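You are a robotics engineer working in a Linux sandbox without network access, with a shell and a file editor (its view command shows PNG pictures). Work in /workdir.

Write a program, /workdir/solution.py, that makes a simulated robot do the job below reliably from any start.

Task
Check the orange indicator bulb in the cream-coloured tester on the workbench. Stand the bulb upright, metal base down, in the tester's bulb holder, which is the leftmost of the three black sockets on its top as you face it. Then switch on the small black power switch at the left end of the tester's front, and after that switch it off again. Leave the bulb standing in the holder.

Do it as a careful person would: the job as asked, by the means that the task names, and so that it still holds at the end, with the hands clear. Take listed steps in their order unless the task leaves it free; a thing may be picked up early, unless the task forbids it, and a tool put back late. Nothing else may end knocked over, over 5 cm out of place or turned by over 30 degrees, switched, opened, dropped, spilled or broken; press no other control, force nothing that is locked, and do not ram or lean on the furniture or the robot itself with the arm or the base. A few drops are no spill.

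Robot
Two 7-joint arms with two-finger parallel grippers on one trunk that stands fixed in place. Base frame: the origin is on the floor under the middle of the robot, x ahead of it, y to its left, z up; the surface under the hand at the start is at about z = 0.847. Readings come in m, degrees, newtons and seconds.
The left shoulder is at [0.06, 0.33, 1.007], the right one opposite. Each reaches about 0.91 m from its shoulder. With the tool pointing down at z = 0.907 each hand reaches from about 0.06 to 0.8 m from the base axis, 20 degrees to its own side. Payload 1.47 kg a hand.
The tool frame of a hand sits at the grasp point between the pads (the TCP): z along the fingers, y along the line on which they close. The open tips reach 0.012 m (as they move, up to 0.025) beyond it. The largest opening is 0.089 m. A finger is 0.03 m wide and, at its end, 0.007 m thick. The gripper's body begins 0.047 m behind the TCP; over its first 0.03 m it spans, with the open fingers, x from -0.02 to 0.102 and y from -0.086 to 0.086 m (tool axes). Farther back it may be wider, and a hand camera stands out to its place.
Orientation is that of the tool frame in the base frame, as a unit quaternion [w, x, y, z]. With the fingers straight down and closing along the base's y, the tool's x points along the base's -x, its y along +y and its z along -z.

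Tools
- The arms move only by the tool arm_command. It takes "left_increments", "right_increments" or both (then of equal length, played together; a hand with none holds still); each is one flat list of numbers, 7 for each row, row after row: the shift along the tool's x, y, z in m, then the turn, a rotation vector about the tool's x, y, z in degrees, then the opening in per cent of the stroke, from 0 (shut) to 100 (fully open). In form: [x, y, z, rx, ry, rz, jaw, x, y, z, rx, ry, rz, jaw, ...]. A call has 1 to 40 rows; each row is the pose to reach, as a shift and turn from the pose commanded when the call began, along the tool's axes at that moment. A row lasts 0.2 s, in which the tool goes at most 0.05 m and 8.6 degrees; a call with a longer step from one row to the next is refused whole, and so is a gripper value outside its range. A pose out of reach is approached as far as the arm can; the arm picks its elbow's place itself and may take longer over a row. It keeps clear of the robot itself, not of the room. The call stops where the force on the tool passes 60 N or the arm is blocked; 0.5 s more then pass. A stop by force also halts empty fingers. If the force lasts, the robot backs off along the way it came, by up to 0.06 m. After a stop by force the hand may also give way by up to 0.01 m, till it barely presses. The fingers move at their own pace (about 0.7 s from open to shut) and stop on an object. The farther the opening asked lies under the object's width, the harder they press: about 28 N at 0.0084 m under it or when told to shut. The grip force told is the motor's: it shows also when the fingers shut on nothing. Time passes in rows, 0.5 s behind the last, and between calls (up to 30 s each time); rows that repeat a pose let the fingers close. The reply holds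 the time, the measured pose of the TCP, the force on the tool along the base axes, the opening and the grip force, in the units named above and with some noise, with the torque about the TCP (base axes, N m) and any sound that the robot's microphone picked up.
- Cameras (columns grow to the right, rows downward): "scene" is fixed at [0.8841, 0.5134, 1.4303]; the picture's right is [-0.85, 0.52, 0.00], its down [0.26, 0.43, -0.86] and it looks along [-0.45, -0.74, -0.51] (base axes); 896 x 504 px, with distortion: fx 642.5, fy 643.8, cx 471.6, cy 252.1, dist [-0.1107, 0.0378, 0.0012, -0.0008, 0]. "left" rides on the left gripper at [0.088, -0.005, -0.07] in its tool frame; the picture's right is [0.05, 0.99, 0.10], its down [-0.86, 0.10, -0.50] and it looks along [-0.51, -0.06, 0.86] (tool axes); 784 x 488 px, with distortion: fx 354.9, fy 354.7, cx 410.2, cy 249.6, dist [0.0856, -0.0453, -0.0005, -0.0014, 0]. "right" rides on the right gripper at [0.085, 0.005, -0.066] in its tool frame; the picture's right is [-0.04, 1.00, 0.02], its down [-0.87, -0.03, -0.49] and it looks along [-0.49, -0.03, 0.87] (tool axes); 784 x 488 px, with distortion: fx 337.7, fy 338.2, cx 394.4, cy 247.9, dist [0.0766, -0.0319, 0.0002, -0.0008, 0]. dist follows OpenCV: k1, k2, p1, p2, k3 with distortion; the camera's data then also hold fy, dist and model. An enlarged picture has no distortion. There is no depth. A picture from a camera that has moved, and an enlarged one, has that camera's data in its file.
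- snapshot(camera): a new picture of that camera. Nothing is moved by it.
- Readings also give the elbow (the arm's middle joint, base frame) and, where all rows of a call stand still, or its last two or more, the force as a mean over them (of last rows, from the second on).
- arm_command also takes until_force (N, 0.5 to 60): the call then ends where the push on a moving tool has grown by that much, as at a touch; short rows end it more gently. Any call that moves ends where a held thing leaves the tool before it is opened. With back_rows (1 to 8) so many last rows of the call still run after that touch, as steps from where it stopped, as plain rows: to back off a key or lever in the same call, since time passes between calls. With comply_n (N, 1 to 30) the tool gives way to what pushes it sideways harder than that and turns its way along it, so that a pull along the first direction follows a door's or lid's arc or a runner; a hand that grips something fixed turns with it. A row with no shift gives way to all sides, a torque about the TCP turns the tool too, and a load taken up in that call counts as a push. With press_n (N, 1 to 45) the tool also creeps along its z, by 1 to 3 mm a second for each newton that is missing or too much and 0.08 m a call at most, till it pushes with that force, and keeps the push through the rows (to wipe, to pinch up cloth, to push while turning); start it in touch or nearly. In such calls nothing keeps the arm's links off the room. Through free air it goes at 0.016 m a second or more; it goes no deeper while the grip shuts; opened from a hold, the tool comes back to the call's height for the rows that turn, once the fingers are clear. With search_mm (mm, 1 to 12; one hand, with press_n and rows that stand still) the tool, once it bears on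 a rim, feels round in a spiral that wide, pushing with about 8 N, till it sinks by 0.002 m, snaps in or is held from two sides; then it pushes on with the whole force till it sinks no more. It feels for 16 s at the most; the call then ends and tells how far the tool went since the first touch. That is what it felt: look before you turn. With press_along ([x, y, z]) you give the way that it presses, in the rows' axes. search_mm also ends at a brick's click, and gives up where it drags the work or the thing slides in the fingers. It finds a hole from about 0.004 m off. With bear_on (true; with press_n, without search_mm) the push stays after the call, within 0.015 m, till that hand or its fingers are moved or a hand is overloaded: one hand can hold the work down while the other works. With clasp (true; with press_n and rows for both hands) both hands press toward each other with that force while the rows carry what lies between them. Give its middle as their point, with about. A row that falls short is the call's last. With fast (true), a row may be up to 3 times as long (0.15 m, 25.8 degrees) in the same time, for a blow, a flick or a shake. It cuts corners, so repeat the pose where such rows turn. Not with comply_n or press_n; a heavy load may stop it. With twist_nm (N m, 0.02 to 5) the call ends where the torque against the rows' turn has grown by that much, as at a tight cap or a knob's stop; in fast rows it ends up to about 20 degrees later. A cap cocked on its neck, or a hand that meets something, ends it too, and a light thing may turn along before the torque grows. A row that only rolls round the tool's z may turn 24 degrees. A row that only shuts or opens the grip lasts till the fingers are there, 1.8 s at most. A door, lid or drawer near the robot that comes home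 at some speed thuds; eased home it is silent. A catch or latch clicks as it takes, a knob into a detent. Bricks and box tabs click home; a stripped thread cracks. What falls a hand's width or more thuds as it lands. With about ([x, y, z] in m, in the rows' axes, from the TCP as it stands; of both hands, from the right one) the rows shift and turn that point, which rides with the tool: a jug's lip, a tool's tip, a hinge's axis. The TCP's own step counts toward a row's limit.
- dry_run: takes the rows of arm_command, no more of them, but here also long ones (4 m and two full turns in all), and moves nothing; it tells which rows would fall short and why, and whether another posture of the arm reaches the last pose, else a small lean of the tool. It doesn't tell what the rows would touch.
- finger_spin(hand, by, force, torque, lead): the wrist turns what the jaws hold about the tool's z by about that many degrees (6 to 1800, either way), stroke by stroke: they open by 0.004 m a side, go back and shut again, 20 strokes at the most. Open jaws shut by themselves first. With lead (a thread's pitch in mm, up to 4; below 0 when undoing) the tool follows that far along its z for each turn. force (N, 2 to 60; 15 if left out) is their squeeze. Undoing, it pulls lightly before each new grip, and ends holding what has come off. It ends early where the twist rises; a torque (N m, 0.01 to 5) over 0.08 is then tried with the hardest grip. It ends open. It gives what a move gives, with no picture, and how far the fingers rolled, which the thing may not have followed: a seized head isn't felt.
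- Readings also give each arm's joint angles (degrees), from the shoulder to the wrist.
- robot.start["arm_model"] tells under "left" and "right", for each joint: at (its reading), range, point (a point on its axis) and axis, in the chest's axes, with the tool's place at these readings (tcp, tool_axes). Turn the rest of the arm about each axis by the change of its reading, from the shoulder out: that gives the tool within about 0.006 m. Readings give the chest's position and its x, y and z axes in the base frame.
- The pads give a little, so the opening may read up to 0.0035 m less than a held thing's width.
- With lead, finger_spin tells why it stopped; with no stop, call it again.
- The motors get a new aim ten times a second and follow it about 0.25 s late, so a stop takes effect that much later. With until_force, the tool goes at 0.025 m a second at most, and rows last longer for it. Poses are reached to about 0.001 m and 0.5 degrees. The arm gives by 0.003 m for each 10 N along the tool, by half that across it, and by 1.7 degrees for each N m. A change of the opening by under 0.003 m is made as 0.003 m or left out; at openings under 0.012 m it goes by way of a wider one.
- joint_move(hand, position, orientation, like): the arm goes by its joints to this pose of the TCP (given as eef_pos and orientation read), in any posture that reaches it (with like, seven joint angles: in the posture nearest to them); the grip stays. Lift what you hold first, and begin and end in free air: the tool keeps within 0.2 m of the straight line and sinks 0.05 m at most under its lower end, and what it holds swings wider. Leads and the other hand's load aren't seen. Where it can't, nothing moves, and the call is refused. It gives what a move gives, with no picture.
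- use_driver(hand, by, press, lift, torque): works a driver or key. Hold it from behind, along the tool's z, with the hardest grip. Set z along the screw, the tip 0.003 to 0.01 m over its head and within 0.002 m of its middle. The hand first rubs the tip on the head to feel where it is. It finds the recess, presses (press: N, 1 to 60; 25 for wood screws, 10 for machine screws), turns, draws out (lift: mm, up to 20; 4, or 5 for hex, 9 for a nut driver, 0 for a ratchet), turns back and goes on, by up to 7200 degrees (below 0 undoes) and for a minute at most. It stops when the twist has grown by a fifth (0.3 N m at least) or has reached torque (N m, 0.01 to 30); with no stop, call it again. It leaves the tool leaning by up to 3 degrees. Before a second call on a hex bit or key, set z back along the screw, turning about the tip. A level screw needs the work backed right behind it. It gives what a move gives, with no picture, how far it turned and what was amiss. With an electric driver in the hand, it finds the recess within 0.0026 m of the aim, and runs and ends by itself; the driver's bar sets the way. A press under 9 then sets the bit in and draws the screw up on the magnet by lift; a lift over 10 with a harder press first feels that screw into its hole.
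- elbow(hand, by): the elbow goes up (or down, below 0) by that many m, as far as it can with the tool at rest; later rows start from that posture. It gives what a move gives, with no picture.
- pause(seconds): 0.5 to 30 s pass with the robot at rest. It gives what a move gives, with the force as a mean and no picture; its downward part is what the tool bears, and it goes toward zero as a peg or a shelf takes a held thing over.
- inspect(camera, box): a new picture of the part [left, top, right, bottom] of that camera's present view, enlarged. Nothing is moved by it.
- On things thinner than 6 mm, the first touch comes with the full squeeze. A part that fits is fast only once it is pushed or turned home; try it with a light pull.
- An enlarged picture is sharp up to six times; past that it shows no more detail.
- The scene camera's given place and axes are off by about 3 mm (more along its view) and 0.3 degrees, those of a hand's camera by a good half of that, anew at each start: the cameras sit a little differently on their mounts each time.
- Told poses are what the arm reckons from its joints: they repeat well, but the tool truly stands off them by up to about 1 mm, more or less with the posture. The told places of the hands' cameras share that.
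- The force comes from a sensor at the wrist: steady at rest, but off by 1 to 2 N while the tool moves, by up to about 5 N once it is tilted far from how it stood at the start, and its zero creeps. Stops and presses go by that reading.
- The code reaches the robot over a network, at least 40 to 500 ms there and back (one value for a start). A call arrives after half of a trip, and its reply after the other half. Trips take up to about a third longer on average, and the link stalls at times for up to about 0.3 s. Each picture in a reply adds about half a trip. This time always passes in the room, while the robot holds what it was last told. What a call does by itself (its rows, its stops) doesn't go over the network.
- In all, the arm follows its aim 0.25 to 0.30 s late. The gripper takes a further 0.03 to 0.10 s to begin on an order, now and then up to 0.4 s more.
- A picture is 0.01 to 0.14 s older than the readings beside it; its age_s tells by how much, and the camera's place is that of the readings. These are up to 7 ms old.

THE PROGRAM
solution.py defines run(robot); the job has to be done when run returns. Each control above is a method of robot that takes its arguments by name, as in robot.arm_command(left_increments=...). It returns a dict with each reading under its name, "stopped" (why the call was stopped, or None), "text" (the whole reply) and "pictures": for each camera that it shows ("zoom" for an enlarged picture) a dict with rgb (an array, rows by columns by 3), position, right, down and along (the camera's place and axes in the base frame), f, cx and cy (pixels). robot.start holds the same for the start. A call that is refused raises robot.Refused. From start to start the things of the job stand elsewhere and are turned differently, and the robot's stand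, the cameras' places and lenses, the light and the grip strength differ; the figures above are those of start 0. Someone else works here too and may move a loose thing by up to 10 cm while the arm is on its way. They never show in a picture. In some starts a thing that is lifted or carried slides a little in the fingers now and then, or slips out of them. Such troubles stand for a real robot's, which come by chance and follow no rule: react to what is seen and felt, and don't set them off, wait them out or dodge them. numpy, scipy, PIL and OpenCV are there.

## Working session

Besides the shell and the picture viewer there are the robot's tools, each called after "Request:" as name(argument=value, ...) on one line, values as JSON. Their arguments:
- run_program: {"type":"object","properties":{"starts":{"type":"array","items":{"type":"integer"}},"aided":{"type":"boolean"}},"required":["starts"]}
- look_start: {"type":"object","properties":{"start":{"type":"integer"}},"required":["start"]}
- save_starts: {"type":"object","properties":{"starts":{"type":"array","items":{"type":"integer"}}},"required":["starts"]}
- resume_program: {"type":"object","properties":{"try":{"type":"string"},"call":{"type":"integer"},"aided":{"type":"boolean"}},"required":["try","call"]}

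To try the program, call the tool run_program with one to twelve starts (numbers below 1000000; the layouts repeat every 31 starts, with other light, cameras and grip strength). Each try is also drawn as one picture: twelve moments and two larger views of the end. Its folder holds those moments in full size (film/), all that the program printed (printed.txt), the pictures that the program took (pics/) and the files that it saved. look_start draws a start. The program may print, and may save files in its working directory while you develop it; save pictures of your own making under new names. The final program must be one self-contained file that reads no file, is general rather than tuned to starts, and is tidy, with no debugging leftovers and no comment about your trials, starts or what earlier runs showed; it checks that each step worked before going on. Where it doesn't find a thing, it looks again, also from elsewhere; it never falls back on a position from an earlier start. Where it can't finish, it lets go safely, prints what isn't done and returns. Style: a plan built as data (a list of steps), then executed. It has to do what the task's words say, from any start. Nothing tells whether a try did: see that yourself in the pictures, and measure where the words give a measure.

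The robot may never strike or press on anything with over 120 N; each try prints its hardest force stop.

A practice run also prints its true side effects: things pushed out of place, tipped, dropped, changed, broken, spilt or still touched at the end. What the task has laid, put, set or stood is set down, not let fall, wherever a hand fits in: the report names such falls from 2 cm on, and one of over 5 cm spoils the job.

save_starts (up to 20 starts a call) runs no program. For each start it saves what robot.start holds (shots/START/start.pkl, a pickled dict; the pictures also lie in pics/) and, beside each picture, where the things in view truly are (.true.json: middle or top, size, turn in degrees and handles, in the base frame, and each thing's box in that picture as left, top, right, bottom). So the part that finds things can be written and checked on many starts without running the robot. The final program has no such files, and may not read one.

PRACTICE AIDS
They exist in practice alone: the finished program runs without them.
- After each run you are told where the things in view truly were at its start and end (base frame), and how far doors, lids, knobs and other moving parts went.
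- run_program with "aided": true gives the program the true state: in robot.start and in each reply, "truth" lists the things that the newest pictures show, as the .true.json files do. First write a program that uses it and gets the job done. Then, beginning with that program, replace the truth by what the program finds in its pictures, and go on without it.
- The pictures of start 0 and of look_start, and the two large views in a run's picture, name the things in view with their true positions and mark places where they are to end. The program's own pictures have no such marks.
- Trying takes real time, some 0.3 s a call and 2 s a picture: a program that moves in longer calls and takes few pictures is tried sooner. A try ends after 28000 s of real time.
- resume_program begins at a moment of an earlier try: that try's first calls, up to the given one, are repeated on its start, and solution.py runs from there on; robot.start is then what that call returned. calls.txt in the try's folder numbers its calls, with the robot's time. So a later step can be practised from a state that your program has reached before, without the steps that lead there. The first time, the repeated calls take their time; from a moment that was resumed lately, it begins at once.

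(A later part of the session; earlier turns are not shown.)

```bash
cd /workdir && cat src/c_view.py src/d_find.py
```

```text
# ---------------------------------------------------------------- pictures

class View:
    """A picture together with its camera."""

    def __init__(self, picture, shift=0.0):
        self.rgb = picture["rgb"]
        self.position = np.array(picture["position"]) + shift
        self.axes = np.array([picture["right"], picture["down"], picture["along"]])
        self.focal = np.array([picture["f"], picture.get("fy", picture["f"])])
        self.centre = np.array([picture["cx"], picture["cy"]])
        self.dist = np.array(picture.get("dist", np.zeros(5)), float)
        self.clear = np.ones(self.rgb.shape[:2], np.uint8)

    def project(self, points):
        """Pixels of points; those well outside the field of view land far off the picture."""
        c = (np.asarray(points) - self.position) @ self.axes.T
        depth = np.maximum(c[..., 2], 1e-3)
        x, y = c[..., 0] / depth, c[..., 1] / depth
        k1, k2, p1, p2, k3 = self.dist
        r2 = np.minimum(x * x + y * y, 2.0)
        gain = 1 + r2 * (k1 + r2 * (k2 + r2 * k3)) + np.clip(2 * (p1 * y + p2 * x), -0.1, 0.1)
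        return np.stack([x * gain + p2 * r2, y * gain + p1 * r2], -1) * self.focal + self.centre

    def ray(self, pixel):
        flat = ((np.array(pixel, float) - self.centre) / self.focal).reshape(1, 1, 2)
        x, y = cv2.undistortPoints(flat, np.eye(3), self.dist).ravel()
        return unit(np.array([x, y, 1.0]) @ self.axes)

    def scale(self, point):
        """Pixels to the metre at a point."""
        return self.focal[0] / max((point - self.position) @ self.axes[2], 1e-3)

    def silhouette(self, bodies):
        """Mask of the pixels that convex bodies take up."""
        mask = np.zeros_like(self.clear)
        for corners in bodies:
            pixels = np.clip(self.project(corners), -5000, 5000).round().astype(np.int32)
            cv2.fillConvexPoly(mask, cv2.convexHull(pixels), 1)
        return mask

    def hide(self, bodies):
        """Leave out of all measurements what these bodies cover."""
        self.clear[self.silhouette(bodies) > 0] = 0

    def shows(self, pixels):
        return sample(self.clear, pixels, order=0) > 0

    def read(self, channel, points):
        """A channel's values at points (0 where they are not seen), and which are seen."""
        pixels = self.project(points)
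        seen = self.shows(pixels)
        return sample(channel, pixels) * seen, seen

    @cached_property
    def smooth(self):
        return cv2.GaussianBlur(self.rgb.astype(np.float32), (0, 0), 0.8)

    @cached_property
    def dark(self):
        return -np.log(self.smooth.mean(2) + 40)

    @cached_property
    def balanced(self):
        """Red, green and blue with the colour cast taken out."""
        pixels = self.smooth[::4, ::4].reshape(-1, 3) + 1
        cast = np.median(pixels / pixels.mean(1, keepdims=True), 0)
        return np.moveaxis(self.smooth / cast, 2, 0)

    @cached_property
    def warmth(self):
        red, _, blue = self.balanced
        return (red - blue) / (red + blue + 30)

    @cached_property
    def amber(self):
        return 3 * np.clip(self.warmth, 0, 0.18)

    @cached_property
    def yellow(self):
        _, green, blue = self.balanced
        return np.log(np.maximum(green - 0.65 * blue, 0) + 30)

    @cached_property
    def orange(self):
        red, green, blue = self.balanced
        hue = (green - blue) / np.maximum(red - blue, 1)
        match = np.clip((self.warmth - 0.2) / 0.3, 0, 1) * np.clip(3 - abs(hue - 0.42) / 0.08, 0, 1)
        return np.maximum(match, binary_fill_holes(match > 0.6) & (match <= 0.6))

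    @cached_property
    def busy(self):
        """1 on things, which have sharp edges, and 0 on the bare bench."""
        edges = np.uint8(np.hypot(*np.gradient(self.dark)) > 0.022)
        edges = cv2.morphologyEx(edges, cv2.MORPH_OPEN, np.ones((2, 2)))
        disc = cv2.getStructuringElement(cv2.MORPH_ELLIPSE, (25, 25))
        return np.float32(binary_fill_holes(cv2.morphologyEx(edges, cv2.MORPH_CLOSE, disc)))


def sample(image, pixels, order=1):
    return map_coordinates(image, [pixels[..., 1], pixels[..., 0]], order=order)


Edges = namedtuple("Edges", "view part mix pixels normals scale tried")
Fit = namedtuple("Fit", "values support")


def trace_edges(view, parts, index, reach):
    """Find, across the expected outline of one part, where its look ends in the picture."""
    corners, look = parts[index]
    pixels = view.project(corners)
    scale = view.scale(corners.mean(0))
    hull = cv2.convexHull(pixels.astype(np.float32), returnPoints=False).ravel()
    loop = np.r_[hull, hull[0]]
    sides = np.diff(pixels[loop], axis=0)
    way = np.r_[0, np.cumsum(np.linalg.norm(sides, axis=1))]
    spots = np.interp((np.arange(72) + 0.5) / 72 * way[-1], way, np.arange(len(loop)))
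    side, share = spots.astype(int), (spots % 1)[:, None]
    pick = np.eye(len(corners))
    mix = pick[loop[side]] * (1 - share) + pick[loop[side + 1]] * share
    points = view.project(mix @ corners)
    normals = unit(sides[side][:, ::-1] * [1, -1])
    normals *= np.sign(np.sum(normals * (points - pixels.mean(0)), 1))[:, None]

    span = min(reach * scale, 80) + 2
    steps = np.arange(-span, span, 0.25)
    lines = points[:, None] + steps[:, None] * normals[:, None]
    alike = view.silhouette(c for i, (c, k) in enumerate(parts) if k == look and i != index)
    usable = view.shows(lines).all(1) & (sample(alike, points, order=0) == 0)
    profile = sample(getattr(view, look), lines)
    drop = uniform_filter1d(-np.gradient(profile, 0.25, axis=1), 5, axis=1)
    best = (drop * (1 - 0.5 * (steps / span) ** 2)).argmax(1)
    rows = np.arange(len(points))
    found = usable & (drop[rows, best] > 0.012)
    return Edges(view, index, mix[found], lines[rows, best][found], normals[found], scale,
                 usable.sum())


def fit_outlines(views, model, guess, spread, reaches):
    """Adjust a model's values till its outlines lie on the edges in the pictures.

    model(values) lists convex parts as (corners, look); look names the picture
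    channel that is high inside the part.  spread tells how far the guess may be
    off, reaches how far to search in each round (mm).  The result's support is,
    for each part, the share of its visible outline that was met.
    """
    def gaps(edges, parts):
        offsets = edges.view.project(edges.mix @ parts[edges.part][0]) - edges.pixels
        return np.sum(offsets * edges.normals, 1) / max(0.3 * MM * edges.scale, 0.5)

    def residuals(x):
        parts = model(guess + x * spread)
        return np.concatenate([x] + [gaps(e, parts) for e in traced])

    guess, spread = np.array(guess, float), np.array(spread, float)
    x = np.zeros(len(guess))
    parts = model(guess)
    for reach in reaches:
        traced = [trace_edges(v, parts, i, reach * MM) for v in views for i in range(len(parts))]
        x = least_squares(residuals, x, loss="cauchy", f_scale=max(1.0, reach / 2)).x
        parts = model(guess + x * spread)
    met, tried = np.zeros(len(parts)), np.zeros(len(parts))
    for edges in traced:
        met[edges.part] += np.sum(np.abs(gaps(edges, parts)) < 2.5)
        tried[edges.part] += edges.tried
    return Fit(guess + x * spread, met / np.maximum(tried, 30))


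# ---------------------------------------------------------------- finding things

CELL = 5 * MM
GROUND = np.moveaxis(np.mgrid[0.05:1.15:CELL, -0.8:0.8:CELL, 0:1][..., 0], 0, 2)
PATCH = np.moveaxis(np.mgrid[-50:51, -50:51, 0:1][..., 0], 0, 2) * CELL


def total(image, kernel):
    """At each cell of a map, the sum of its neighbours weighted by a kernel."""
    return cv2.filter2D(np.float32(image), -1, np.float32(kernel), borderType=cv2.BORDER_CONSTANT)


def spot_tester(views):
    """Rough pose of the tester: a pale top with three dark sockets in a row."""
    def covered(body, yaw, margin):
        return within(body, (PATCH @ turn(yaw * UP))[..., :2], margin)

    def likeness(dark, seen, top, sockets):
        area, inside = total(seen, top) + 1, total(seen, sockets) + 0.1
        mean, share = total(dark, top) / area, inside / area
        variance = total(dark * dark, top) / area - mean ** 2 + 0.02
        agreement = total(dark, sockets) / area - mean * share
        return agreement / np.sqrt(variance * share * (1 - share)) * inside / sockets.sum()

    found = []
    for height in BENCH_GUESS - CASE[:, 2].min() + mm(-24, -12, 0, 12, 24):
        maps = [view.read(view.dark - view.dark.mean(), GROUND + height * UP) for view in views]
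        for yaw in range(-36, 37, 6):
            sockets = sum(covered(socket, yaw, 2 * MM) for socket in SOCKETS)
            score = sum(likeness(*pair, covered(CASE, yaw, -10 * MM), sockets) for pair in maps)
            best = np.unravel_index(score.argmax(), score.shape)
            found.append((score[best], Pose(GROUND[best] + height * UP, turn(yaw * UP))))
    score, pose = max(found, key=lambda pair: pair[0])
    DEBUG.append(found)
    return pose if score > 0.4 else None


def spot_bulb(views, heights, near, doubted=()):
    """Rough middle of the bulb's glass: an orange spot of its size, at one of these heights."""
    def distance(point):
        return np.linalg.norm((GROUND - point)[..., :2], axis=2)

    def likeness(orange, seen):
        around = total(orange, ring) / (total(seen, ring) + 1)
        return total(orange, core) / core.sum() - 2 * around - 0.15 * seen

    radius = np.linalg.norm(PATCH, axis=2) / MM
    core, ring = radius < 11, (radius > 24) & (radius < 38)
    doubt = 0.5 * distance(near) + sum(0.6 * (distance(point) < 0.03) for point in doubted)
    found = []
    for height in heights:
        score = sum(likeness(*v.read(v.orange, GROUND + height * UP)) for v in views) - doubt
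        best = np.unravel_index(score.argmax(), score.shape)
        found.append((score[best], GROUND[best] + height * UP))
        DEBUG.append(score)
    score, point = max(found, key=lambda pair: pair[0])
    return point if score > 0.25 else None


def overlap(view, bulb):
    """How well the bulb at this pose covers what is amber in the picture."""
    return np.sum((view.amber - 0.3)[view.silhouette([bulb.place(GLASS), bulb.place(BASE)]) > 0])


def fit_camera(view, tool, opening):
    """How far a hand's camera sits from its told place, by the look of its own fingers."""
    def model(shift):
        return [(tool.place(part - shift), "dark") for part in fingers(opening)]

    fits = [fit_outlines([view], model, guess, mm(4, 4, 4), (4, 3, 2, 1))
            for guess in (mm(0, 0, 0), mm(-2, 0, 4), mm(2, 0, -4))]
    fit = max(fits, key=lambda f: f.support[:2].sum())
    DEBUG.append(model(fit.values))
    return Fit(fit.values, fit.support[:2].min())


def fit_bulb(views, guess, tilt, reaches, parts=((GLASS, "amber"), (BASE, "amber"))):
    """The bulb's pose by its outline, from a guess whose tilt may be off by that much."""
    def pose(values):
        return Pose(guess.position + values[:3], guess.axes @ turn([*values[3:], 0]))

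    def model(values):
        return [(pose(values).place(corners), look) for corners, look in parts]

    fit = fit_outlines(views, model, np.zeros(5), [reaches[0] * MM] * 3 + [tilt] * 2, reaches)
    DEBUG.append(model(fit.values))
    return Fit(pose(fit.values), fit.support)


def fit_bulb_from_above(view, guess):
    """The bulb's pose in a view onto its crown; its base shows beside the glass or through it."""
    def glow(axes):
        shades, _ = view.read(view.yellow, Pose(middle, axes).place(disc))
        return np.percentile(shades, (10, 50)).sum()

    middle = fit_bulb([view], guess, 3, (8, 4, 2)).values.position
    beside = fit_bulb([view], Pose(middle, guess.axes), 8, (6, 3, 2, 1))
    disc = np.vstack([BASE_TOP * [share, share, 1] for share in (0.5, 0.85)])
    tilts = guess.axes @ turn(np.mgrid[-40:41:4, -40:41:4, 0:1].reshape(3, -1).T)
    through = fit_bulb([view], Pose(middle, max(tilts, key=glow)), 6, (2, 1.5, 1),
                       ((GLASS, "amber"), (BASE, "amber"), (BASE_TOP, "yellow")))
    return max(through, beside, key=lambda fit: fit.support[-1])


def fit_tester(views, guess, reaches, sockets=SOCKETS):
    """The tester's pose by the outlines of its sockets."""
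    def pose(values):
        return Pose(guess.position + values[:3], turn(values[3] * UP) @ guess.axes)

    def model(values):
        return [(pose(values).place(socket * (1 + values[4])), "dark") for socket in sockets]

    fit = fit_outlines(views, model, np.zeros(5), [reaches[0] * MM] * 3 + [4, 0.002], reaches)
    DEBUG.append(model(fit.values))
    return Fit(pose(fit.values), fit.support.min())


def lever_pose(tester, angle):
    return Pose(tester.place(PIVOT), tester.axes @ turn([0, angle, 0]))


def fit_lever(view, tester):
    """The angle of the switch's lever."""
    def model(values):
        return [(lever_pose(tester, values[0]).place(LEVER) + values[1:], "dark")]

    fits = [fit_outlines([view], model, [angle, 0, 0, 0], [8, *mm(0.5, 0.5, 0.5)], (4, 2, 1))
            for angle in np.linspace(LEVER_ON, LEVER_OFF, 5)]
    fit = max(fits, key=lambda f: f.support[0])
    DEBUG.append(model(fit.values))
    return Fit(fit.values[0], fit.support[0])
```

```bash
cd /workdir && cat src/e_arm.py
```

```text
# ---------------------------------------------------------------- the arm

class Arm:
    """One arm with its gripper and camera."""

    def __init__(self, robot, side):
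        start = robot.start
        self.robot, self.side, self.reply = robot, side, start
        self.model = start["arm_model"][side]
        self.chest = Pose(np.array(start["chest position"]), np.array(start["chest axes"]).T)
        self.shoulder = self.chest.place(self.model["point"][0])
        self.first_pose, self.first_view = self.pose, View(start["pictures"][side])
        self.camera_shift = np.zeros(3)
        self.opening = WIDEST

    def reading(self, name):
        return np.array(self.reply[f"{self.side}_{name}"])

    @property
    def pose(self):
        axes = Rotation.from_quat(np.roll(self.reading("orientation"), -1)).as_matrix()
        return Pose(self.reading("eef_pos"), axes)

    @property
    def width(self):
        return float(self.reading("gripper_width"))

    def heading_to(self, point):
        return heading_of(point - self.shoulder)

    def pose_at(self, joints):
        """The tool's pose at these joint angles."""
        position, axes = np.array(self.model["tcp"]), np.array(self.model["tool_axes"]).T
        turns = turn(self.model["axis"] * (joints - self.model["at"])[:, None])
        for point, rotation in zip(self.model["point"][::-1], turns[::-1]):
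            position, axes = point + rotation @ (position - point), rotation @ axes
        return Pose(self.chest.place(position), self.chest.axes @ axes)

    def posture(self, pose):
        """Joint angles that reach a pose with the elbow up, or None."""
        def misses(joints):
            reached = self.pose_at(joints)
            return np.r_[(reached.position - pose.position) / MM, 3 * turn_to(reached, pose),
                         (joints - easy) * [0.03, 0.002, 0.004, 0.002, 0.006, 0.002, 0.004]]

        swing = self.heading_to(pose.position) * self.model["axis"][0][2]
        limits = np.array(self.model["range"]).T + [[8], [-8]]
        limits[0, 3] = 20  # the elbow stays a little bent
        for roll in (0, 120, -120):
            easy = np.clip([swing, 10, 0, 110, 0, 30, roll], *limits)
            result = least_squares(misses, easy, bounds=limits, max_nfev=50)
            if np.linalg.norm(result.fun[:6]) < 2:
                return result.x
        return None

    def reaches(self, *poses):
        return all(self.posture(pose) is not None for pose in poses)

    def command(self, rows, **options):
        jaw = np.full(len(rows), 100 * min(self.opening / WIDEST, 1))
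        options[f"{self.side}_increments"] = np.c_[rows, jaw].ravel().tolist()
        self.reply = self.robot.arm_command(**options)

    def slide(self, pose, step=0.03, **options):
        """Go straight toward a pose; tells whether something stopped the hand."""
        shift, rotation = self.pose.local(pose.position), turn_to(self.pose, pose)
        count = min(40, 1 + int(max(np.linalg.norm(shift) / step, np.linalg.norm(rotation) / 7)))
        self.command(np.linspace(0, np.r_[shift, rotation], count + 1)[1:], **options)
        return self.reply["stopped"] is not None

    def expect(self, pose):
        misses = self.pose.position - pose.position, turn_to(self.pose, pose)
        if np.any(np.linalg.norm(misses, axis=1) > (5 * MM, 3)):
            raise Failed(self.reply["stopped"] or "the hand did not get where it was sent")

    def move(self, pose, **options):
        """Go straight to a pose through free air."""
        self.slide(pose, **options)
        self.expect(pose)

    def rise_to(self, height):
        if self.pose.position[2] < height - 2 * MM:
            self.slide(self.pose.at_least(height), step=0.02)

    def swing(self, pose):
        """Go to a pose high in free air: by the joints, a long way in halves, or else straight."""
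        now, joints = self.reading("joint angles"), self.posture(pose)
        if joints is None:
            raise Failed("the place is out of reach")
        stops = [(pose, joints)]
        if abs(joints - now).max() > 90:
            halfway = (now + joints) / 2
            stops.insert(0, (self.pose_at(halfway).at_least(pose.position[2]), halfway))
        for stop, like in stops:
            try:
                self.reply = self.robot.joint_move(
                    hand=self.side, position=stop.position.tolist(), like=like.tolist(),
                    orientation=np.roll(Rotation.from_matrix(stop.axes).as_quat(), 1).tolist())
            except self.robot.Refused:
                LOG("     refused", like)
                self.slide(stop)
        self.expect(pose)

    def grip(self, opening):
        if opening != self.opening:
            self.opening = opening
            self.command(np.zeros((2, 6)))

    def view(self, picture, margin=1.5):
        """A picture of this hand's camera as it stands now, with the fingers left out."""
        view = View(picture, self.pose.axes @ self.camera_shift)
        if margin is not None:
            view.hide(self.pose.place(part) for part in fingers(self.width, margin))
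        return view

    def look(self):
        return self.view(self.robot.snapshot(camera=self.side)["pictures"][self.side])

    def look_at(self, point, size, margin=1.5):
        """An enlarged picture, about that size from top to bottom, around a point."""
        point = self.first_pose.place(self.pose.local(point))
        frame = np.array(self.first_view.rgb.shape[1::-1])
        half = frame / 2 * np.clip(size * self.first_view.scale(point) / frame[1], 1 / 6, 1)
        middle = np.clip(self.first_view.project(point), half, frame - half)
        box = np.r_[middle - half, middle + half].astype(int).tolist()
        return self.view(self.robot.inspect(camera=self.side, box=box)["pictures"]["zoom"], margin)
```

```bash
cd /workdir && sed -n 1,420p src/f_job.py
```

```text
# ---------------------------------------------------------------- the job

LEAN = 45  # with this lean the hand's camera looks straight down on what the fingers hold
AROUND_BULB, AROUND_LEVER = 0.038, 0.020  # openings of the fingers

# hold: where the middle of the glass is in the tool frame; width: what the fingers close on.
Grasp = namedtuple("Grasp", "hold axes width")


class Job:
    """The robot and what it has found out so far."""

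    def __init__(self, robot):
        self.robot = robot
        self.arms = [Arm(robot, side) for side in ("left", "right")]
        self.arm = None
        pictures = robot.start["pictures"]
        self.views = [View(pictures["scene"])] + [a.view(pictures[a.side], 4) for a in self.arms]
        self.lookouts = itertools.cycle([(0.58, 0.05), (0.42, -0.15), (0.58, -0.2), (0.55, 0.25)])
        self.tester = None  # its pose
        self.bulb = None  # its pose when last seen
        self.false_spots = []  # orange spots that turned out to be no bulb
        self.grasp = None  # the way chosen to take the bulb
        self.taken_at = None  # the tool's pose as it took the bulb, for as long as it holds it
        self.in_hand = None  # the bulb's pose in the tool frame

    @property
    def bench(self):
        return BENCH_GUESS if self.tester is None else self.tester.place(CASE)[:, 2].min()

    @property
    def cruise(self):
        return self.bench + 0.2

    @property
    def holds_bulb(self):
        return self.taken_at is not None and self.arm.width > self.arm.opening + 1.5 * MM

    def travel(self, pose):
        """Go to a pose: up to the cruising height, across and down."""
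        self.arm.rise_to(self.cruise)
        self.arm.swing(pose.at_least(self.cruise))
        if pose.position[2] < self.cruise:
            self.arm.move(pose)

    def hover(self, point, offset):
        """Bring the hand near a point; the offset is in mm: outward, to the left and up."""
        heading = self.arm.heading_to(point)
        position = point + turn(heading * UP) @ mm(*offset)
        poses = (Pose(position, leaning(heading, lean)) for lean in (LEAN, 55, 30, 15))
        self.travel(next(filter(self.arm.reaches, poses), Pose(position, leaning(heading, LEAN))))

    def look_around(self):
        scene = self.robot.snapshot(camera="scene")["pictures"]["scene"]
        self.views = [View(scene), self.arm.look()]

    def other_arm(self, arm):
        return self.arms[1 - self.arms.index(arm)]

    def work_with(self, arm):
        """Swing the other arm aside and bring this one's camera over the bench."""
        if arm is self.arm:
            return
        idle = self.other_arm(arm)
        heading = 65 * np.sign(idle.shoulder[1])
        swing = turn((heading - idle.heading_to(idle.pose.position)) * UP)
        aside = idle.shoulder + turn(heading * UP) @ [0.33, 0, 0.2]
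        if idle.slide(Pose(aside, swing @ idle.pose.axes)):
            raise Failed("the idle arm could not be moved aside")
        self.arm = arm
        self.hover(np.array([0.5, 0, self.bench]), (0, 0, 280))


def look_elsewhere(job):
    job.work_with(job.arm or job.arms[0])
    job.hover(np.array([*next(job.lookouts), job.bench]), (0, 0, 280))
    job.look_around()


def find_tester(job):
    job.tester = spot_tester(job.views)
    if job.tester is None:
        raise Failed("the tester is not in view")


def ready_arm(job):
    """Take the first arm that reaches over the holder."""
    holder = job.tester.position
    able = [arm for arm in job.arms if arm.reaches(
        Pose(holder + 0.02 * unit(holder - arm.shoulder), leaning(arm.heading_to(holder), LEAN))
        .at_least(job.cruise))]
    if not able:
        raise Failed("neither arm reaches the holder")
    job.work_with(able[0])


def align_camera(job):
    arm = job.arm
    arm.camera_shift = np.zeros(3)
    fit = fit_camera(arm.look_at(arm.pose.position, 0.09, None), arm.pose, arm.width)
    if fit.support < 0.55:
        raise Failed("the fingers do not stand out in the picture")
    arm.camera_shift = fit.values


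def measure_tester(job):
    views = []
    for offset in ((-90, -70, 150), (-50, 10, 60)):
        job.hover(job.tester.position, offset)
        views.append(job.arm.look())
        fit = fit_tester(views, job.tester, (20, 10, 5, 2))
        if fit.support < 0.4:
            raise Failed("its three sockets are not where they seemed to be")
        job.tester = fit.values
    views.append(job.arm.look_at(job.tester.position, 0.09))
    job.tester = fit_tester(views, job.tester, (3, 2, 1)).values


def find_bulb(job):
    """Spot the bulb, then measure how it stands or lies from two sides."""
    arm, top = job.arm, job.tester.place(CASE)[:, 2].max()
    heights = [floor + rise for floor in (job.bench, top) for rise in mm(13, 24, 34)]
    spot = spot_bulb(job.views, heights, (job.bulb or job.tester).position, job.false_spots)
    if spot is None:
        job.false_spots = job.false_spots[1:]
        raise Failed("the bulb is not in view")
    views = []
    for offset in ((-60, 55, 150), (-60, -55, 150)):
        job.hover(spot, offset)
        views.append(arm.look_at(spot, 0.2))
    middle = spot_bulb(views, np.arange(job.bench + 0.01, top + 0.06, 0.006), spot)
    if middle is not None:
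        poses = [turn(heading * UP) @ turn([0, tilt, 0])
                 for tilt in (0, 45, 82, 110) for heading in range(0, 360, 15)]
        axes = max(poses, key=lambda a: sum(overlap(v, Pose(middle, a)) for v in views))
        fit = fit_bulb(views, Pose(middle, axes), 10, (6, 4, 2, 1.5))
        if fit.support[0] > 0.6:
            job.bulb, job.views, job.false_spots = fit.values, views, []
            return
    job.false_spots.append(spot)
    raise Failed("there is no bulb where it seemed to be")


def clutter(job, points):
    """How many of these points may lie in things other than the bulb, by the last pictures."""
    taken = np.ones(len(points))
    for view in job.views:
        bulb = view.silhouette(job.bulb.place(1.2 * part) for part in (GLASS, BASE))
        taken *= 1 - view.read(1 - view.busy * (1 - bulb), points)[0]
    return taken.sum()


def crowding(job, grasp):
    """How much the hand at this grasp is in the way of other things; inf if it would strike."""
    pose, opening = aimed(grasp.hold, job.bulb.position, grasp.axes), grasp.width + 0.012
    points = pose.place(filled(fingers(opening) + fingers(grasp.width) + HAND))
    inside = job.tester.local(points)
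    fixed = [CASE, *SOCKETS, *CONTROLS, *NEIGHBOURS]
    if points[:, 2].min() < job.bench + MM or any(within(body, inside, MM).any() for body in fixed):
        return np.inf
    points = np.vstack([points, pose.place(filled(fingers(opening, 5)))])
    return clutter(job, points[points[:, 2] < job.bench + 0.05])


def grasps(job):
    """The ways to take the bulb, each with its drawback; by its ends only to move it aside."""
    axis = job.bulb.axes[:, 2]
    tilt, facing = tilt_of(job.bulb), job.arm.heading_to(job.bulb.position)
    if tilt < 30:
        for swing, lean, off in itertools.product(range(-90, 91, 15), (25, 35, 45, 55), (0, 5)):
            yield (abs(swing) / 5 + abs(lean - LEAN) + 4 * off,
                   Grasp(mm(off, 0, 14 + off), leaning(facing + swing, lean), BULB_WIDTH))
        return
    for skew, lean, off in itertools.product((-15, 0, 15), range(48, 79, 6), (-7, 0, 7)):
        yield (2 * abs(skew) + abs(lean - 60) + 3 * abs(off),
               Grasp(mm(off, 0, 18.5), leaning(heading_of(axis) + skew, lean - tilt), BULB_WIDTH))
    for side, lean, off in itertools.product((-1, 1), (0, 15, 30), (-10, -5, 0, 5, 10)):
        yield (80 + 2 * abs(off), Grasp(mm(off, 10 * side, 14),
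                                        leaning(heading_of(axis) + 90 * side, lean), BULB_LENGTH))


def choose_grasp(job):
    """Of the least cramped grasps, take one that the arm reaches both here and at the holder."""
    rated = sorted(((cost + crowding(job, grasp), grasp) for cost, grasp in grasps(job)),
                   key=lambda pair: pair[0])
    LOG("   costs", [(round(min(c for c, g in rated if g.width == w), 0)) for w in {g.width for c, g in rated}])
    for grasp in (grasp for cost, grasp in rated if cost < rated[0][0] + 30):
        job.in_hand = Pose(grasp.hold, grasp.axes.T @ job.bulb.axes)
        poses = [aimed(grasp.hold, job.bulb.position, grasp.axes)]
        if grasp.width == BULB_WIDTH:
            poses.append(standing_at(job, job.tester.position))
        if job.arm.reaches(*(pose.at_least(job.cruise) for pose in poses), *poses):
            job.grasp = grasp
            LOG("grasp", crowding(job, grasp), grasp.hold / MM, grasp.width, "swing", (heading_of(grasp.axes[:, 1]) + 270 - job.arm.heading_to(job.bulb.position)) % 360 - 180, "lean", 90 - angle_between(grasp.axes[:, 0], UP))
            return
    raise Failed("this arm has no way to take the bulb")


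def see_bulb_again(job):
    view = job.arm.look_at(job.bulb.position, 0.09)
    fit = fit_bulb([view], job.bulb, 2, (4, 2, 1))
    if fit.support[0] < 0.6:
        raise Failed("the bulb is no longer where it was")


def pick_bulb(job):
    arm, (hold, axes, width) = job.arm, job.grasp
    pose = aimed(hold, job.bulb.position, axes)
    job.travel(pose.shifted(0.09 * UP))
    arm.grip(width + 0.012)
    see_bulb_again(job)
    arm.move(pose, step=0.005, until_force=5)
    see_bulb_again(job)
    arm.grip(width - 0.006)
    job.taken_at = arm.pose
    expect_held(job)
    arm.rise_to(job.cruise)
    expect_held(job)


def expect_held(job):
    if not job.holds_bulb:
        raise Failed("the bulb is not between the fingers")


def check_hold(job):
    if job.grasp.width != BULB_WIDTH:
        raise Failed("there was room only to take it by its ends")


def see_held_bulb(job):
    """Measure how the bulb sits in the fingers; gives its foot in the tester's frame."""
    expect_held(job)
    tool = job.arm.pose
    guess = Pose(tool.place(job.in_hand.position), tool.axes @ job.in_hand.axes)
    fit = fit_bulb_from_above(job.arm.look_at(guess.position, 0.07, None), guess)
    if fit.support[0] < 0.5:
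        raise Failed("the bulb cannot be made out between the fingers")
    job.bulb = fit.values if fit.support[-1] > 0.55 else Pose(fit.values.position, guess.axes)
    job.in_hand = Pose(tool.local(job.bulb.position), tool.axes.T @ job.bulb.axes)
    return job.tester.local(job.bulb.place(FOOT))


def standing_at(job, foot):
    """The tool's pose that has the held bulb upright with its foot at a point."""
    axis = job.in_hand.axes[:, 2]
    axes = leaning(job.arm.heading_to(foot), np.degrees(np.arctan2(axis[0], -axis[2])))
    return aimed(job.in_hand.place(FOOT), foot, turn_between(axes @ axis, UP) @ axes)


def line_up(job, aim):
    """Bring the held bulb upright with its foot at a point of the tester's frame."""
    for _ in range(5):
        miss = see_held_bulb(job) - aim
        if np.all(abs(miss) < mm(0.8, 0.8, 2)) and tilt_of(job.bulb) < 2:
            return
        job.arm.slide(standing_at(job, job.tester.place(aim)), 0.005, until_force=5)


def insert_bulb(job):
    """Lower the bulb till it bears; if that is on the holder's rim, try a little to one side."""
    arm, over_rim = job.arm, HOLDER[:, 2].max() * UP + mm(0, 0, 6)
    job.travel(standing_at(job, job.tester.place(over_rim + mm(0, 0, 20))))
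    for aside in ((0, 0), (0, 0), (2.5, 0), (-2.5, 0), (0, 2.5), (0, -2.5)):
        line_up(job, over_rim + mm(*aside, 0))
        arm.slide(arm.pose.shifted(-over_rim - mm(0, 0, 3)), 0.002, until_force=3)
        foot = see_held_bulb(job)
        if np.all(abs(foot) < mm(5, 5, 10)) and tilt_of(job.bulb) < 10:
            return
        arm.slide(arm.pose.shifted(over_rim - foot[2] * UP), 0.005)
    raise Failed("the bulb's base does not go into the holder")


def release_bulb(job):
    job.arm.grip(AROUND_BULB)
    job.taken_at = None
    job.arm.move(job.arm.pose.shifted(0.06 * UP), step=0.012)


def check_bulb(job):
    """The glass is over the holder's middle and at that height only if the bulb stands in it."""
    seated = job.tester.shifted(-FOOT)
    job.hover(seated.position, (-10, 0, 70))
    job.arm.grip(AROUND_BULB)
    view = job.arm.look_at(seated.position, 0.08)
    fit = fit_bulb([view], seated, 1, (8, 4, 2, 1), [(GLASS, "amber")])
    miss = seated.local(fit.values.position) - mm(0, 0, 3)
    if fit.support[0] < 0.6 or np.any(abs(miss) > 5.5 * MM):
        raise Failed("the bulb does not stand in the holder")


def at_lever(job, point, offset, lean):
    """The tool's pose that has one of its points at this offset, in mm, from the lever's pivot."""
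    return aimed(point, job.tester.place(PIVOT + mm(*offset)), job.tester.axes @ leaning(0, lean))


def lever_angle(job):
    """Look at the switch from one side, or else from the other."""
    for place in (mm(-165, -105, 30), mm(-165, 125, 30)):
        job.travel(Pose(job.tester.place(place), job.tester.axes @ leaning(0, 35)))
        fit = fit_lever(job.arm.look_at(job.tester.place(PIVOT + mm(-14, 0, 0)), 0.08), job.tester)
        if fit.support > 0.6:
            return fit.values
    raise Failed("the switch cannot be made out")


def switch_on(job):
    """Press the lever's end down with the tips of the shut fingers, bit by bit, till it clicks."""
    arm, tips = job.arm, finger_reach(0) * UP
    arm.grip(0.0)
    job.travel(at_lever(job, tips, (-23, -3, 45), 22))
    arm.slide(at_lever(job, tips, (-23, -3, 17), 22), 0.007)
    for way in mm(12, *[3] * 8):
        stopped = arm.slide(arm.pose.shifted(way * job.tester.axes @ [-0.33, 0, -0.94]), 0.003)
        LOG("   throw", arm.reading("wrist_force"), arm.pose.position[2] / MM)
        if stopped or "click" in str(arm.reply.get("heard")):
            break
    if lever_angle(job) > LEVER_ON + 7:
        raise Failed("the lever is not down")


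def switch_off(job):
    """Pinch the lever by its sides and roll it up round its pivot, stroke by stroke.

    The strokes are short, as the bulb stands behind the hand and other things before it;
    they grow only if the lever keeps springing back.
    """
    arm = job.arm
    for lean in (33, 33, 33, 38, 43):
        pinch = at_lever(job, mm(0, 0, 17), (-23, 0, -11), lean)
        arm.grip(AROUND_LEVER)
        job.travel(pinch.shifted(0.05 * UP))
        arm.move(pinch, step=0.005, until_force=6)
        arm.grip(0.0)
        arm.slide(arm.pose.shifted(8 * MM * UP), 0.004)
        arm.slide(at_lever(job, pinch.local(job.tester.place(PIVOT)), (0, 0, 0), 16), 0.002)
        LOG("   lift", arm.reading("wrist_force"))
        arm.grip(AROUND_LEVER)
        if lever_angle(job) > LEVER_OFF - 3:
            return
    raise Failed("the lever is not up")


def let_go(job):
    """Put the bulb back down if it is held, open the fingers and lift the hand."""
    arm = job.arm
    if job.holds_bulb:
        with contextlib.suppress(Failed):
            job.travel(job.taken_at.shifted(0.04 * UP))
        drop = arm.pose.position[2] - job.taken_at.position[2] + 8 * MM
        arm.slide(arm.pose.shifted(-drop * UP), 0.002, until_force=3)
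        arm.grip(job.grasp.width + 0.012)
    job.taken_at = None
    arm.grip(max(arm.opening, AROUND_LEVER))
    arm.rise_to(job.cruise)
    arm.grip(WIDEST)


def look_again(job):
    let_go(job)
    job.hover(job.bulb.position, (-60, 0, 200))
    job.look_around()


def lay_aside(job):
    """Put the bulb down a little way off, where there is the most room around it."""
    around = PATCH[np.linalg.norm(PATCH, axis=2) < 0.05]
    shifts = (turn(heading * UP) @ [0.05, 0, 0] for heading in range(0, 360, 20))
    shift = min(shifts, key=lambda shift: clutter(job, job.bulb.position + shift + around))
    job.bulb, job.taken_at = job.bulb.shifted(shift), job.taken_at.shifted(shift)
    look_again(job)


def change_arms(job):
    job.work_with(job.other_arm(job.arm))


def withdraw(job):
    job.hover(job.tester.position, (-200, 0, 200))


Step = namedtuple("Step", "goal action remedy resume")

PLAN = [
    Step("find the tester", find_tester, look_elsewhere, find_tester),
    Step("get an arm ready", ready_arm, look_elsewhere, find_tester),
    Step("align the hand's camera", align_camera, look_elsewhere, align_camera),
    Step("measure the tester", measure_tester, look_elsewhere, find_tester),
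    Step("find the bulb", find_bulb, look_elsewhere, find_bulb),
    Step("choose a grasp", choose_grasp, change_arms, align_camera),
    Step("pick up the bulb", pick_bulb, look_again, find_bulb),
    Step("hold the bulb by its sides", check_hold, lay_aside, find_bulb),
    Step("stand the bulb in the holder", insert_bulb, look_again, find_bulb),
    Step("let go of the bulb", release_bulb, let_go, check_bulb),
    Step("see that the bulb stands", check_bulb, look_again, find_bulb),
    Step("switch the tester on", switch_on, let_go, switch_on),
    Step("switch the tester off", switch_off, let_go, switch_off),
    Step("see that the bulb still stands", check_bulb, look_again, find_bulb),
    Step("take the hand away", withdraw, let_go, withdraw),
]
SETBACKS_ALLOWED = 12


def run(robot):
    """Work through the plan; after a setback apply the step's remedy and resume where it says."""
    job, index, remedy = Job(robot), 0, None
    for _ in range(SETBACKS_ALLOWED):
        try:
            if remedy:
                remedy(job)
            while index < len(PLAN):
                PLAN[index].action(job)
                index += 1
            print("Done: the bulb stands in the holder; the tester was switched on and off.")
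            return
        except (Failed, robot.Refused) as setback:
            step = PLAN[index]
            print(f"Could not {step.goal}: {setback}")
            index, remedy = [s.action for s in PLAN].index(step.resume), step.remedy
    if job.arm:
```

```bash
cd /workdir && sed -n 421,900p src/f_job.py
```

```text
        with contextlib.suppress(Failed, robot.Refused):
            let_go(job)
    print("Not done: " + ", ".join(step.goal for step in PLAN[index:]))
```

```bash
cd /workdir && cat dbg.py lg.sh sw.sh lib.py mont.py h4.py && ls runs | tail -20 && ls runs/022*/ | head -80
```

```text
# ======== development only
import pickle
DEBUG=[]
def angle_between(a,b): return np.degrees(np.arccos(np.clip(unit(a)@unit(b),-1,1)))
np.set_printoptions(precision=1,suppress=True,linewidth=200)
_log=open('log.txt','w')
def LOG(*a):
    print(*[f'{x:.2f}' if isinstance(x,float) else x for x in a],file=_log,flush=True)
TRUTH={};REC=[]
class Spy:
    def __init__(s,r):
        s.r=r;s.start=r.start;s.Refused=r.Refused;s.note(r.start)
        if 'scene' not in s.start['pictures'] or 'left' not in s.start['pictures']:
            s.start=dict(s.start,pictures={c:s.snapshot(camera=c)['pictures'][c] for c in('scene','left','right')})
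    def note(s,r):
        t=r.get('truth')
        if t: TRUTH.update({x['name']:x for x in (t['things'] if isinstance(t,dict) else t)})
    def __getattr__(s,n):
        def f(**k):
            r=getattr(s.r,n)(**k);s.note(r)
            if r.get('stopped') or r.get('heard'): LOG('   *',n,r.get('t'),(r.get('stopped') or '')[:110],r.get('heard',''))
            if n=='joint_move': LOG('     swing',r['t'],np.round(k['position'],3).tolist(),np.round(r[k['hand']+'_joint angles']).astype(int))
            return r
        return f
def _draw(name,views):
    ims=[]
    for v in views:
        im=v.rgb.copy()
        for V,k in DEBUG[-1]: cv2.polylines(im,[np.int32(np.clip(cv2.convexHull(v.project(V).astype(np.float32)),-5e3,5e3)*16)],True,(0,255,0),1,cv2.LINE_AA,4)
        ims.append(im)
    cv2.imwrite(f'f{len(REC):02d}_{name}.jpg',np.hstack(ims)[...,::-1])
def _bare(x):
    if isinstance(x,View): return ('View',{k:x.__dict__[k] for k in('rgb','position','axes','focal','centre','dist','clear')})
    if isinstance(x,Pose): return ('Pose',tuple(x))
    if isinstance(x,Fit): return ('Fit',[_bare(y) for y in x])
    if isinstance(x,list): return [_bare(y) for y in x]
    return x
_depth=[0]
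def _spy(name):
    f=globals()[name]
    def g(*a,**k):
        _depth[0]+=1;r=f(*a,**k);_depth[0]-=1
        if _depth[0]: return r
        REC.append((name,_bare(list(a)),_bare(r),dict(TRUTH)))
        if name.startswith('fit'):
            _draw(name,a[0] if isinstance(a[0],list) else [a[0]]);sup=np.round(np.array(r.support)*100)
            if 'bulb' in name:
                b=TRUTH.get('indicator bulb');T=JOB[0].tester
                LOG('  ',name,'foot',T.local(r.values.place(FOOT))/MM,'tilt',angle_between(r.values.axes[:,2],UP),sup,'w',JOB[0].arm.width/MM,*(('err',(r.values.place(mm(0,0,-10))-b['centre'])/MM,b['tilt']) if b else ()))
            elif 'tester' in name:
                b=TRUTH.get('bulb holder');LOG('  ',name,r.values.position/MM,heading_of(r.values.axes[:,0]),sup,*(('err',(r.values.position-b['top'])/MM,b['yaw']+90) if b else ()))
            elif 'lever' in name: LOG('  ',name,r.values,sup,TRUTH.get('tester power switch',{}).get('now',''))
            else: LOG('  ',name,r.values/MM,sup)
        else: LOG('  ',name,None if r is None else (r.position if isinstance(r,Pose) else r)/MM)
        DEBUG.clear()
        return r
    globals()[name]=g
for _n in('spot_tester','spot_bulb','fit_camera','fit_bulb','fit_bulb_from_above','fit_tester','fit_lever'): _spy(_n)
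JOB=[];_init=Job.__init__
def _i(s,r): JOB.append(s);_init(s,r)
Job.__init__=_i
_w={}
def _wrap(f):
    def g(job): LOG(f.__name__,job.arm.reply['t'] if job.arm else 0);f(job)
    return _w.setdefault(f,g)
PLAN=[Step(s.goal,*map(_wrap,s[1:])) for s in PLAN]
_run=run
_print=print
def print(*a,**k):
    _print(*a,**k)
    if not k: _print(*a,file=_log,flush=True)
#HOOK
def run(robot):
    try: _run(Spy(robot))
    finally: pickle.dump(REC,open('rec.pkl','wb'))
#!/bin/bash
# lg.sh RUN pattern
for d in $(ls -d runs/$1_start* | sort -V); do echo "== $d"; grep -E "$2" $d/log.txt | cut -c1-${3:-150}; done
for d in $(ls -d runs/$1_start* | sort -V); do echo "$d: $(sed -n '/^switch_on/,$p' $d/log.txt | grep -E 'throw|lift|fit_lever|\*' | cut -c1-70| sed -E 's/ +/ /g; s/\* arm_command [0-9.]+//; s/fit_lever ([-0-9.]+) [0-9.]+/=> \1/; s/throw \[ ?[-0-9.]+ [-0-9.]+ ([-0-9.]+) ?\] [0-9.]+/\1/; s/lift//' | head -24 | tr -d '\n')"; done
import glob,pickle,time
from PIL import Image
DEBUG=[];LOG=print
for f in sorted(glob.glob('src/*.py')): exec(compile(open(f).read(),f,'exec'))
from tab import truth
def angle_between(a,b): return np.degrees(np.arccos(np.clip(unit(a)@unit(b),-1,1)))
np.set_printoptions(precision=2,suppress=True,linewidth=200)
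def draw(v,parts,im=None):
    im=v.rgb.copy() if im is None else im
    for V,k in parts: cv2.polylines(im,[np.int32(cv2.convexHull(v.project(V).astype(np.float32))*16)],True,(0,255,0),1,cv2.LINE_AA,4)
    return im
def gray(a,lo,hi): return cv2.cvtColor(np.uint8(np.clip((a-lo)/(hi-lo),0,1)*255),cv2.COLOR_GRAY2RGB)
def sheet(ims,cols,scale=1,out='pics/a.png'):
    ims=[cv2.resize(i,None,fx=scale,fy=scale,interpolation=cv2.INTER_AREA) for i in ims]
    h=max(i.shape[0] for i in ims);w=max(i.shape[1] for i in ims)
    M=np.zeros((h*-(-len(ims)//cols),w*cols,3),np.uint8)
    for k,i in enumerate(ims): M[k//cols*h:k//cols*h+i.shape[0],k%cols*w:k%cols*w+i.shape[1]]=i
    Image.fromarray(M).save(out)
def things(r):
    t=r['truth'];return {x['name']:x for x in (t['things'] if isinstance(t,dict) else t)}
def start_views(s):
    d=pickle.load(open(f'shots/{s}/start.pkl','rb'));vs=[]
    for k,p in d['pictures'].items():
        v=View(p)
        if k!='scene':
            P=Pose(np.array(d[k+'_eef_pos']),Rotation.from_quat(d[k+'_orientation'],scalar_first=True).as_matrix())
            v.hide(P.place(f) for f in fingers(d[k+'_gripper_width'],3))
        vs.append(v)
    return vs
def thaw(x):
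    if isinstance(x,tuple) and len(x)==2 and isinstance(x[0],str):
        if x[0]=='View': v=View.__new__(View);v.__dict__.update(x[1]);return v
        if x[0]=='Pose': return Pose(*x[1])
        if x[0]=='Fit': return Fit(*[thaw(y) for y in x[1]])
    if isinstance(x,list): return [thaw(y) for y in x]
    return x
def records(pat,name):
    for f in sorted(glob.glob(f'runs/{pat}/rec.pkl')):
        for i,(n,a,r,t) in enumerate(pickle.load(open(f,'rb'))):
            if n==name: yield f.split('/')[1]+f':{i+1}',thaw(a),thaw(r),t
class FakeRobot:
    def __init__(s,k): s.start=pickle.load(open(f'shots/{k}/start.pkl','rb'))
import sys
from PIL import Image
def mont(files,out,cols=2,scale=1.0):
    ims=[Image.open(f).convert('RGB') for f in files]
    ims=[im.resize((int(im.width*scale),int(im.height*scale)),Image.LANCZOS) for im in ims]
    w=max(i.width for i in ims);h=max(i.height for i in ims)
    M=Image.new('RGB',(w*cols,h*((len(ims)+cols-1)//cols)))
    for i,im in enumerate(ims): M.paste(im,((i%cols)*w,(i//cols)*h))
    M.save(out)
if __name__=='__main__': mont(sys.argv[4:],sys.argv[1],int(sys.argv[2]),float(sys.argv[3]))
# lay the bulb down first: place (holder frame, mm) and crown heading relative to the arm, by start
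import json
def lay_down(job):
    key=str(int(round(TRUTH['bulb holder']['top'][0]*1000)))
    x,y,swing=CASES[key];arm=job.arm
    job.grasp=Grasp(mm(0,0,18),leaning(arm.heading_to(job.bulb.position)+ (45 if key=='745' else 0),60),BULB_WIDTH)
    pick_bulb(job)
    p=job.tester.place(mm(x,y,-88+15+(81 if x>-70 else 0)))
    job.taken_at=aimed(mm(0,0,18),p,leaning(arm.heading_to(p)+swing,LAY.get(key,0)));job.bulb=Pose(p,np.eye(3));look_again(job)
CASES={'714':(-260,-60,0),'745':(-145,-240,60),'789':(-260,0,-100),'717':(-270,30,165)};LAY={}
PLAN.insert(5,Step('lay',lay_down,None,lay_down));PLAN.insert(6,PLAN[4]);PLAN[4]=PLAN[4]._replace(action=lambda job:job.bulb or find_bulb(job))
_once=[];_ld=lay_down
PLAN[5]=PLAN[5]._replace(action=lambda job:_once or (_once.append(1),_ld(job)),resume=PLAN[6].action,remedy=look_again)
016_start34
016_start35
016_start36
016_start37
016_start38
016_start39
016_start40
016_start41
016_start42
017_start36
017_start38
017_start39
018_start1
018_start12
018_start6
018_start7
019_start7
020_start7
021_start7
022_start1
calls.txt
f02_fit_camera.jpg
f03_fit_tester.jpg
f04_fit_tester.jpg
f05_fit_tester.jpg
f08_fit_bulb.jpg
f09_fit_camera.jpg
f10_fit_tester.jpg
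f11_fit_tester.jpg
f12_fit_tester.jpg
f15_fit_bulb.jpg
f16_fit_bulb.jpg
f17_fit_bulb.jpg
f18_fit_bulb_from_above.jpg
f19_fit_bulb_from_above.jpg
f20_fit_bulb_from_above.jpg
f21_fit_bulb.jpg
f22_fit_lever.jpg
f23_fit_lever.jpg
f24_fit_lever.jpg
f25_fit_bulb.jpg
film
film.png
log.txt
pics
printed.txt
rec.pkl
solution.py
```

```bash
cd /workdir && cat runs/022_start1/log.txt | cut -c1-170 | head -50; python - <<'E'
from PIL import Image
a=Image.open('runs/022_start1/f11_fit_tester.jpg');b=Image.open('runs/022_start1/f04_fit_tester.jpg')
M=Image.new('RGB',(a.width,a.height*2));M.paste(a,(0,0));M.paste(b,(0,a.height));M.save('pics/a.png')
E
```

```text
find_tester 0
   spot_tester [750.  85. 935.]
ready_arm 0
     swing 52.00 [0.5, 0.0, 1.127] [ 36 -15   1 127   1  23   0]
align_camera 52.00
   fit_camera [-1.7 -1.8 -0.1] 97.00
measure_tester 52.00
     swing 54.70 [0.642, 0.049, 1.085] [ 26   5   0 112 -14  19  18]
   fit_tester [746.2  83.8 931. ] -3.70 89.00 err [ 1.2 -0.2  1. ] -4.00
     swing 56.60 [0.702, 0.11, 1.043] [ 16  14   3 108   0  14  -1]
   fit_tester [746.2  84.  930.7] -3.78 78.00 err [ 1.2 -0.   0.7] -4.00
   fit_tester [745.8  84.  930.6] -3.60 81.00 err [0.8 0.  0.6] -4.00
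find_bulb 58.60
   spot_bulb [ 560.  -135.   855.6]
     swing 63.30 [0.554, -0.054, 1.043] [ 37   4   1 121  14  11 -17]
     swing 68.40 [0.479, -0.134, 1.043] [ 48   4   0 120 -17  11  20]
   spot_bulb [ 560.  -135.   858.6]
   fit_bulb foot [-144.2 -245.1  -81.1] tilt 82.74 [99. 91.] w 88.80 err [ 0.  -0.4  0.5] 83
choose_grasp 69.60
   costs [np.float64(180.0), np.float64(228.0)]
Could not choose a grasp: this arm has no way to take the bulb
change_arms 69.60
     swing 80.50 [0.497, -0.36, 1.205] [ 26 -28 -21 112 -15  68 -56]
     swing 83.40 [0.5, 0.0, 1.123] [ 34 -15   3 128   2  22  -2]
align_camera 83.40
   fit_camera [ 3.5  1.8 -4. ] 79.00
measure_tester 83.40
     swing 86.30 [0.705, -0.022, 1.081] [ 26  18  -1  95  12  22 -15]
   fit_tester [745.8  84.  929.7] -4.35 43.00 err [ 0.8 -0.  -0.3] -4.00
     swing 88.80 [0.698, 0.067, 1.042] [32 27  0 89 -1 19  2]
   fit_tester [745.9  83.9 930.4] -4.55 61.00 err [ 0.9 -0.1  0.4] -4.00
   fit_tester [745.3  84.  929.1] -3.99 39.00 err [ 0.3  0.  -0.9] -4.00
find_bulb 90.70
   spot_bulb [ 555.  -135.   854.1]
     swing 95.70 [0.479, -0.106, 1.041] [ 25 -25   3 150 -17  11  21]
     swing 101.10 [0.519, -0.208, 1.041] [ 17 -25  -1 149  19  12 -24]
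   spot_bulb [ 555.  -135.   857.1]
   fit_bulb foot [-142.5 -246.   -80.9] tilt 79.16 [99. 98.] w 88.80 err [-0.3 -0.5  0.7] 83
choose_grasp 102.20
   costs [np.float64(144.0), np.float64(240.0)]
grasp 81.29 [ 7.   0.  18.5] 0.03 swing 113.07 lean -7.16
pick_bulb 102.20
     swing 107.50 [0.561, -0.138, 1.041] [  22    9    2   95   -8   74 -108]
   fit_bulb foot [-143.5 -244.4  -78.4] tilt 77.98 [100. 100.] w 38.40 err [-0.9  1.4  3.7] 83
   fit_bulb foot [-145.  -243.7  -77.7] tilt 80.61 [ 95. 100.] w 38.40 err [-2.4  2.5  3.3] 83
check_hold 119.70
insert_bulb 119.70
     swing 122.10 [0.716, -0.041, 1.041] [ 24  22   1  92 -16  27 -36]
     swing 124.50 [0.728, 0.074, 1.041] [ 27  37  -2  93 -26 -24  37]
   fit_bulb_from_above foot [-2.6  0.4 40.8] tilt 6.33 [ 98. 100.] w 24.30 err [-0.8 -0.4 -0.2] 6
```

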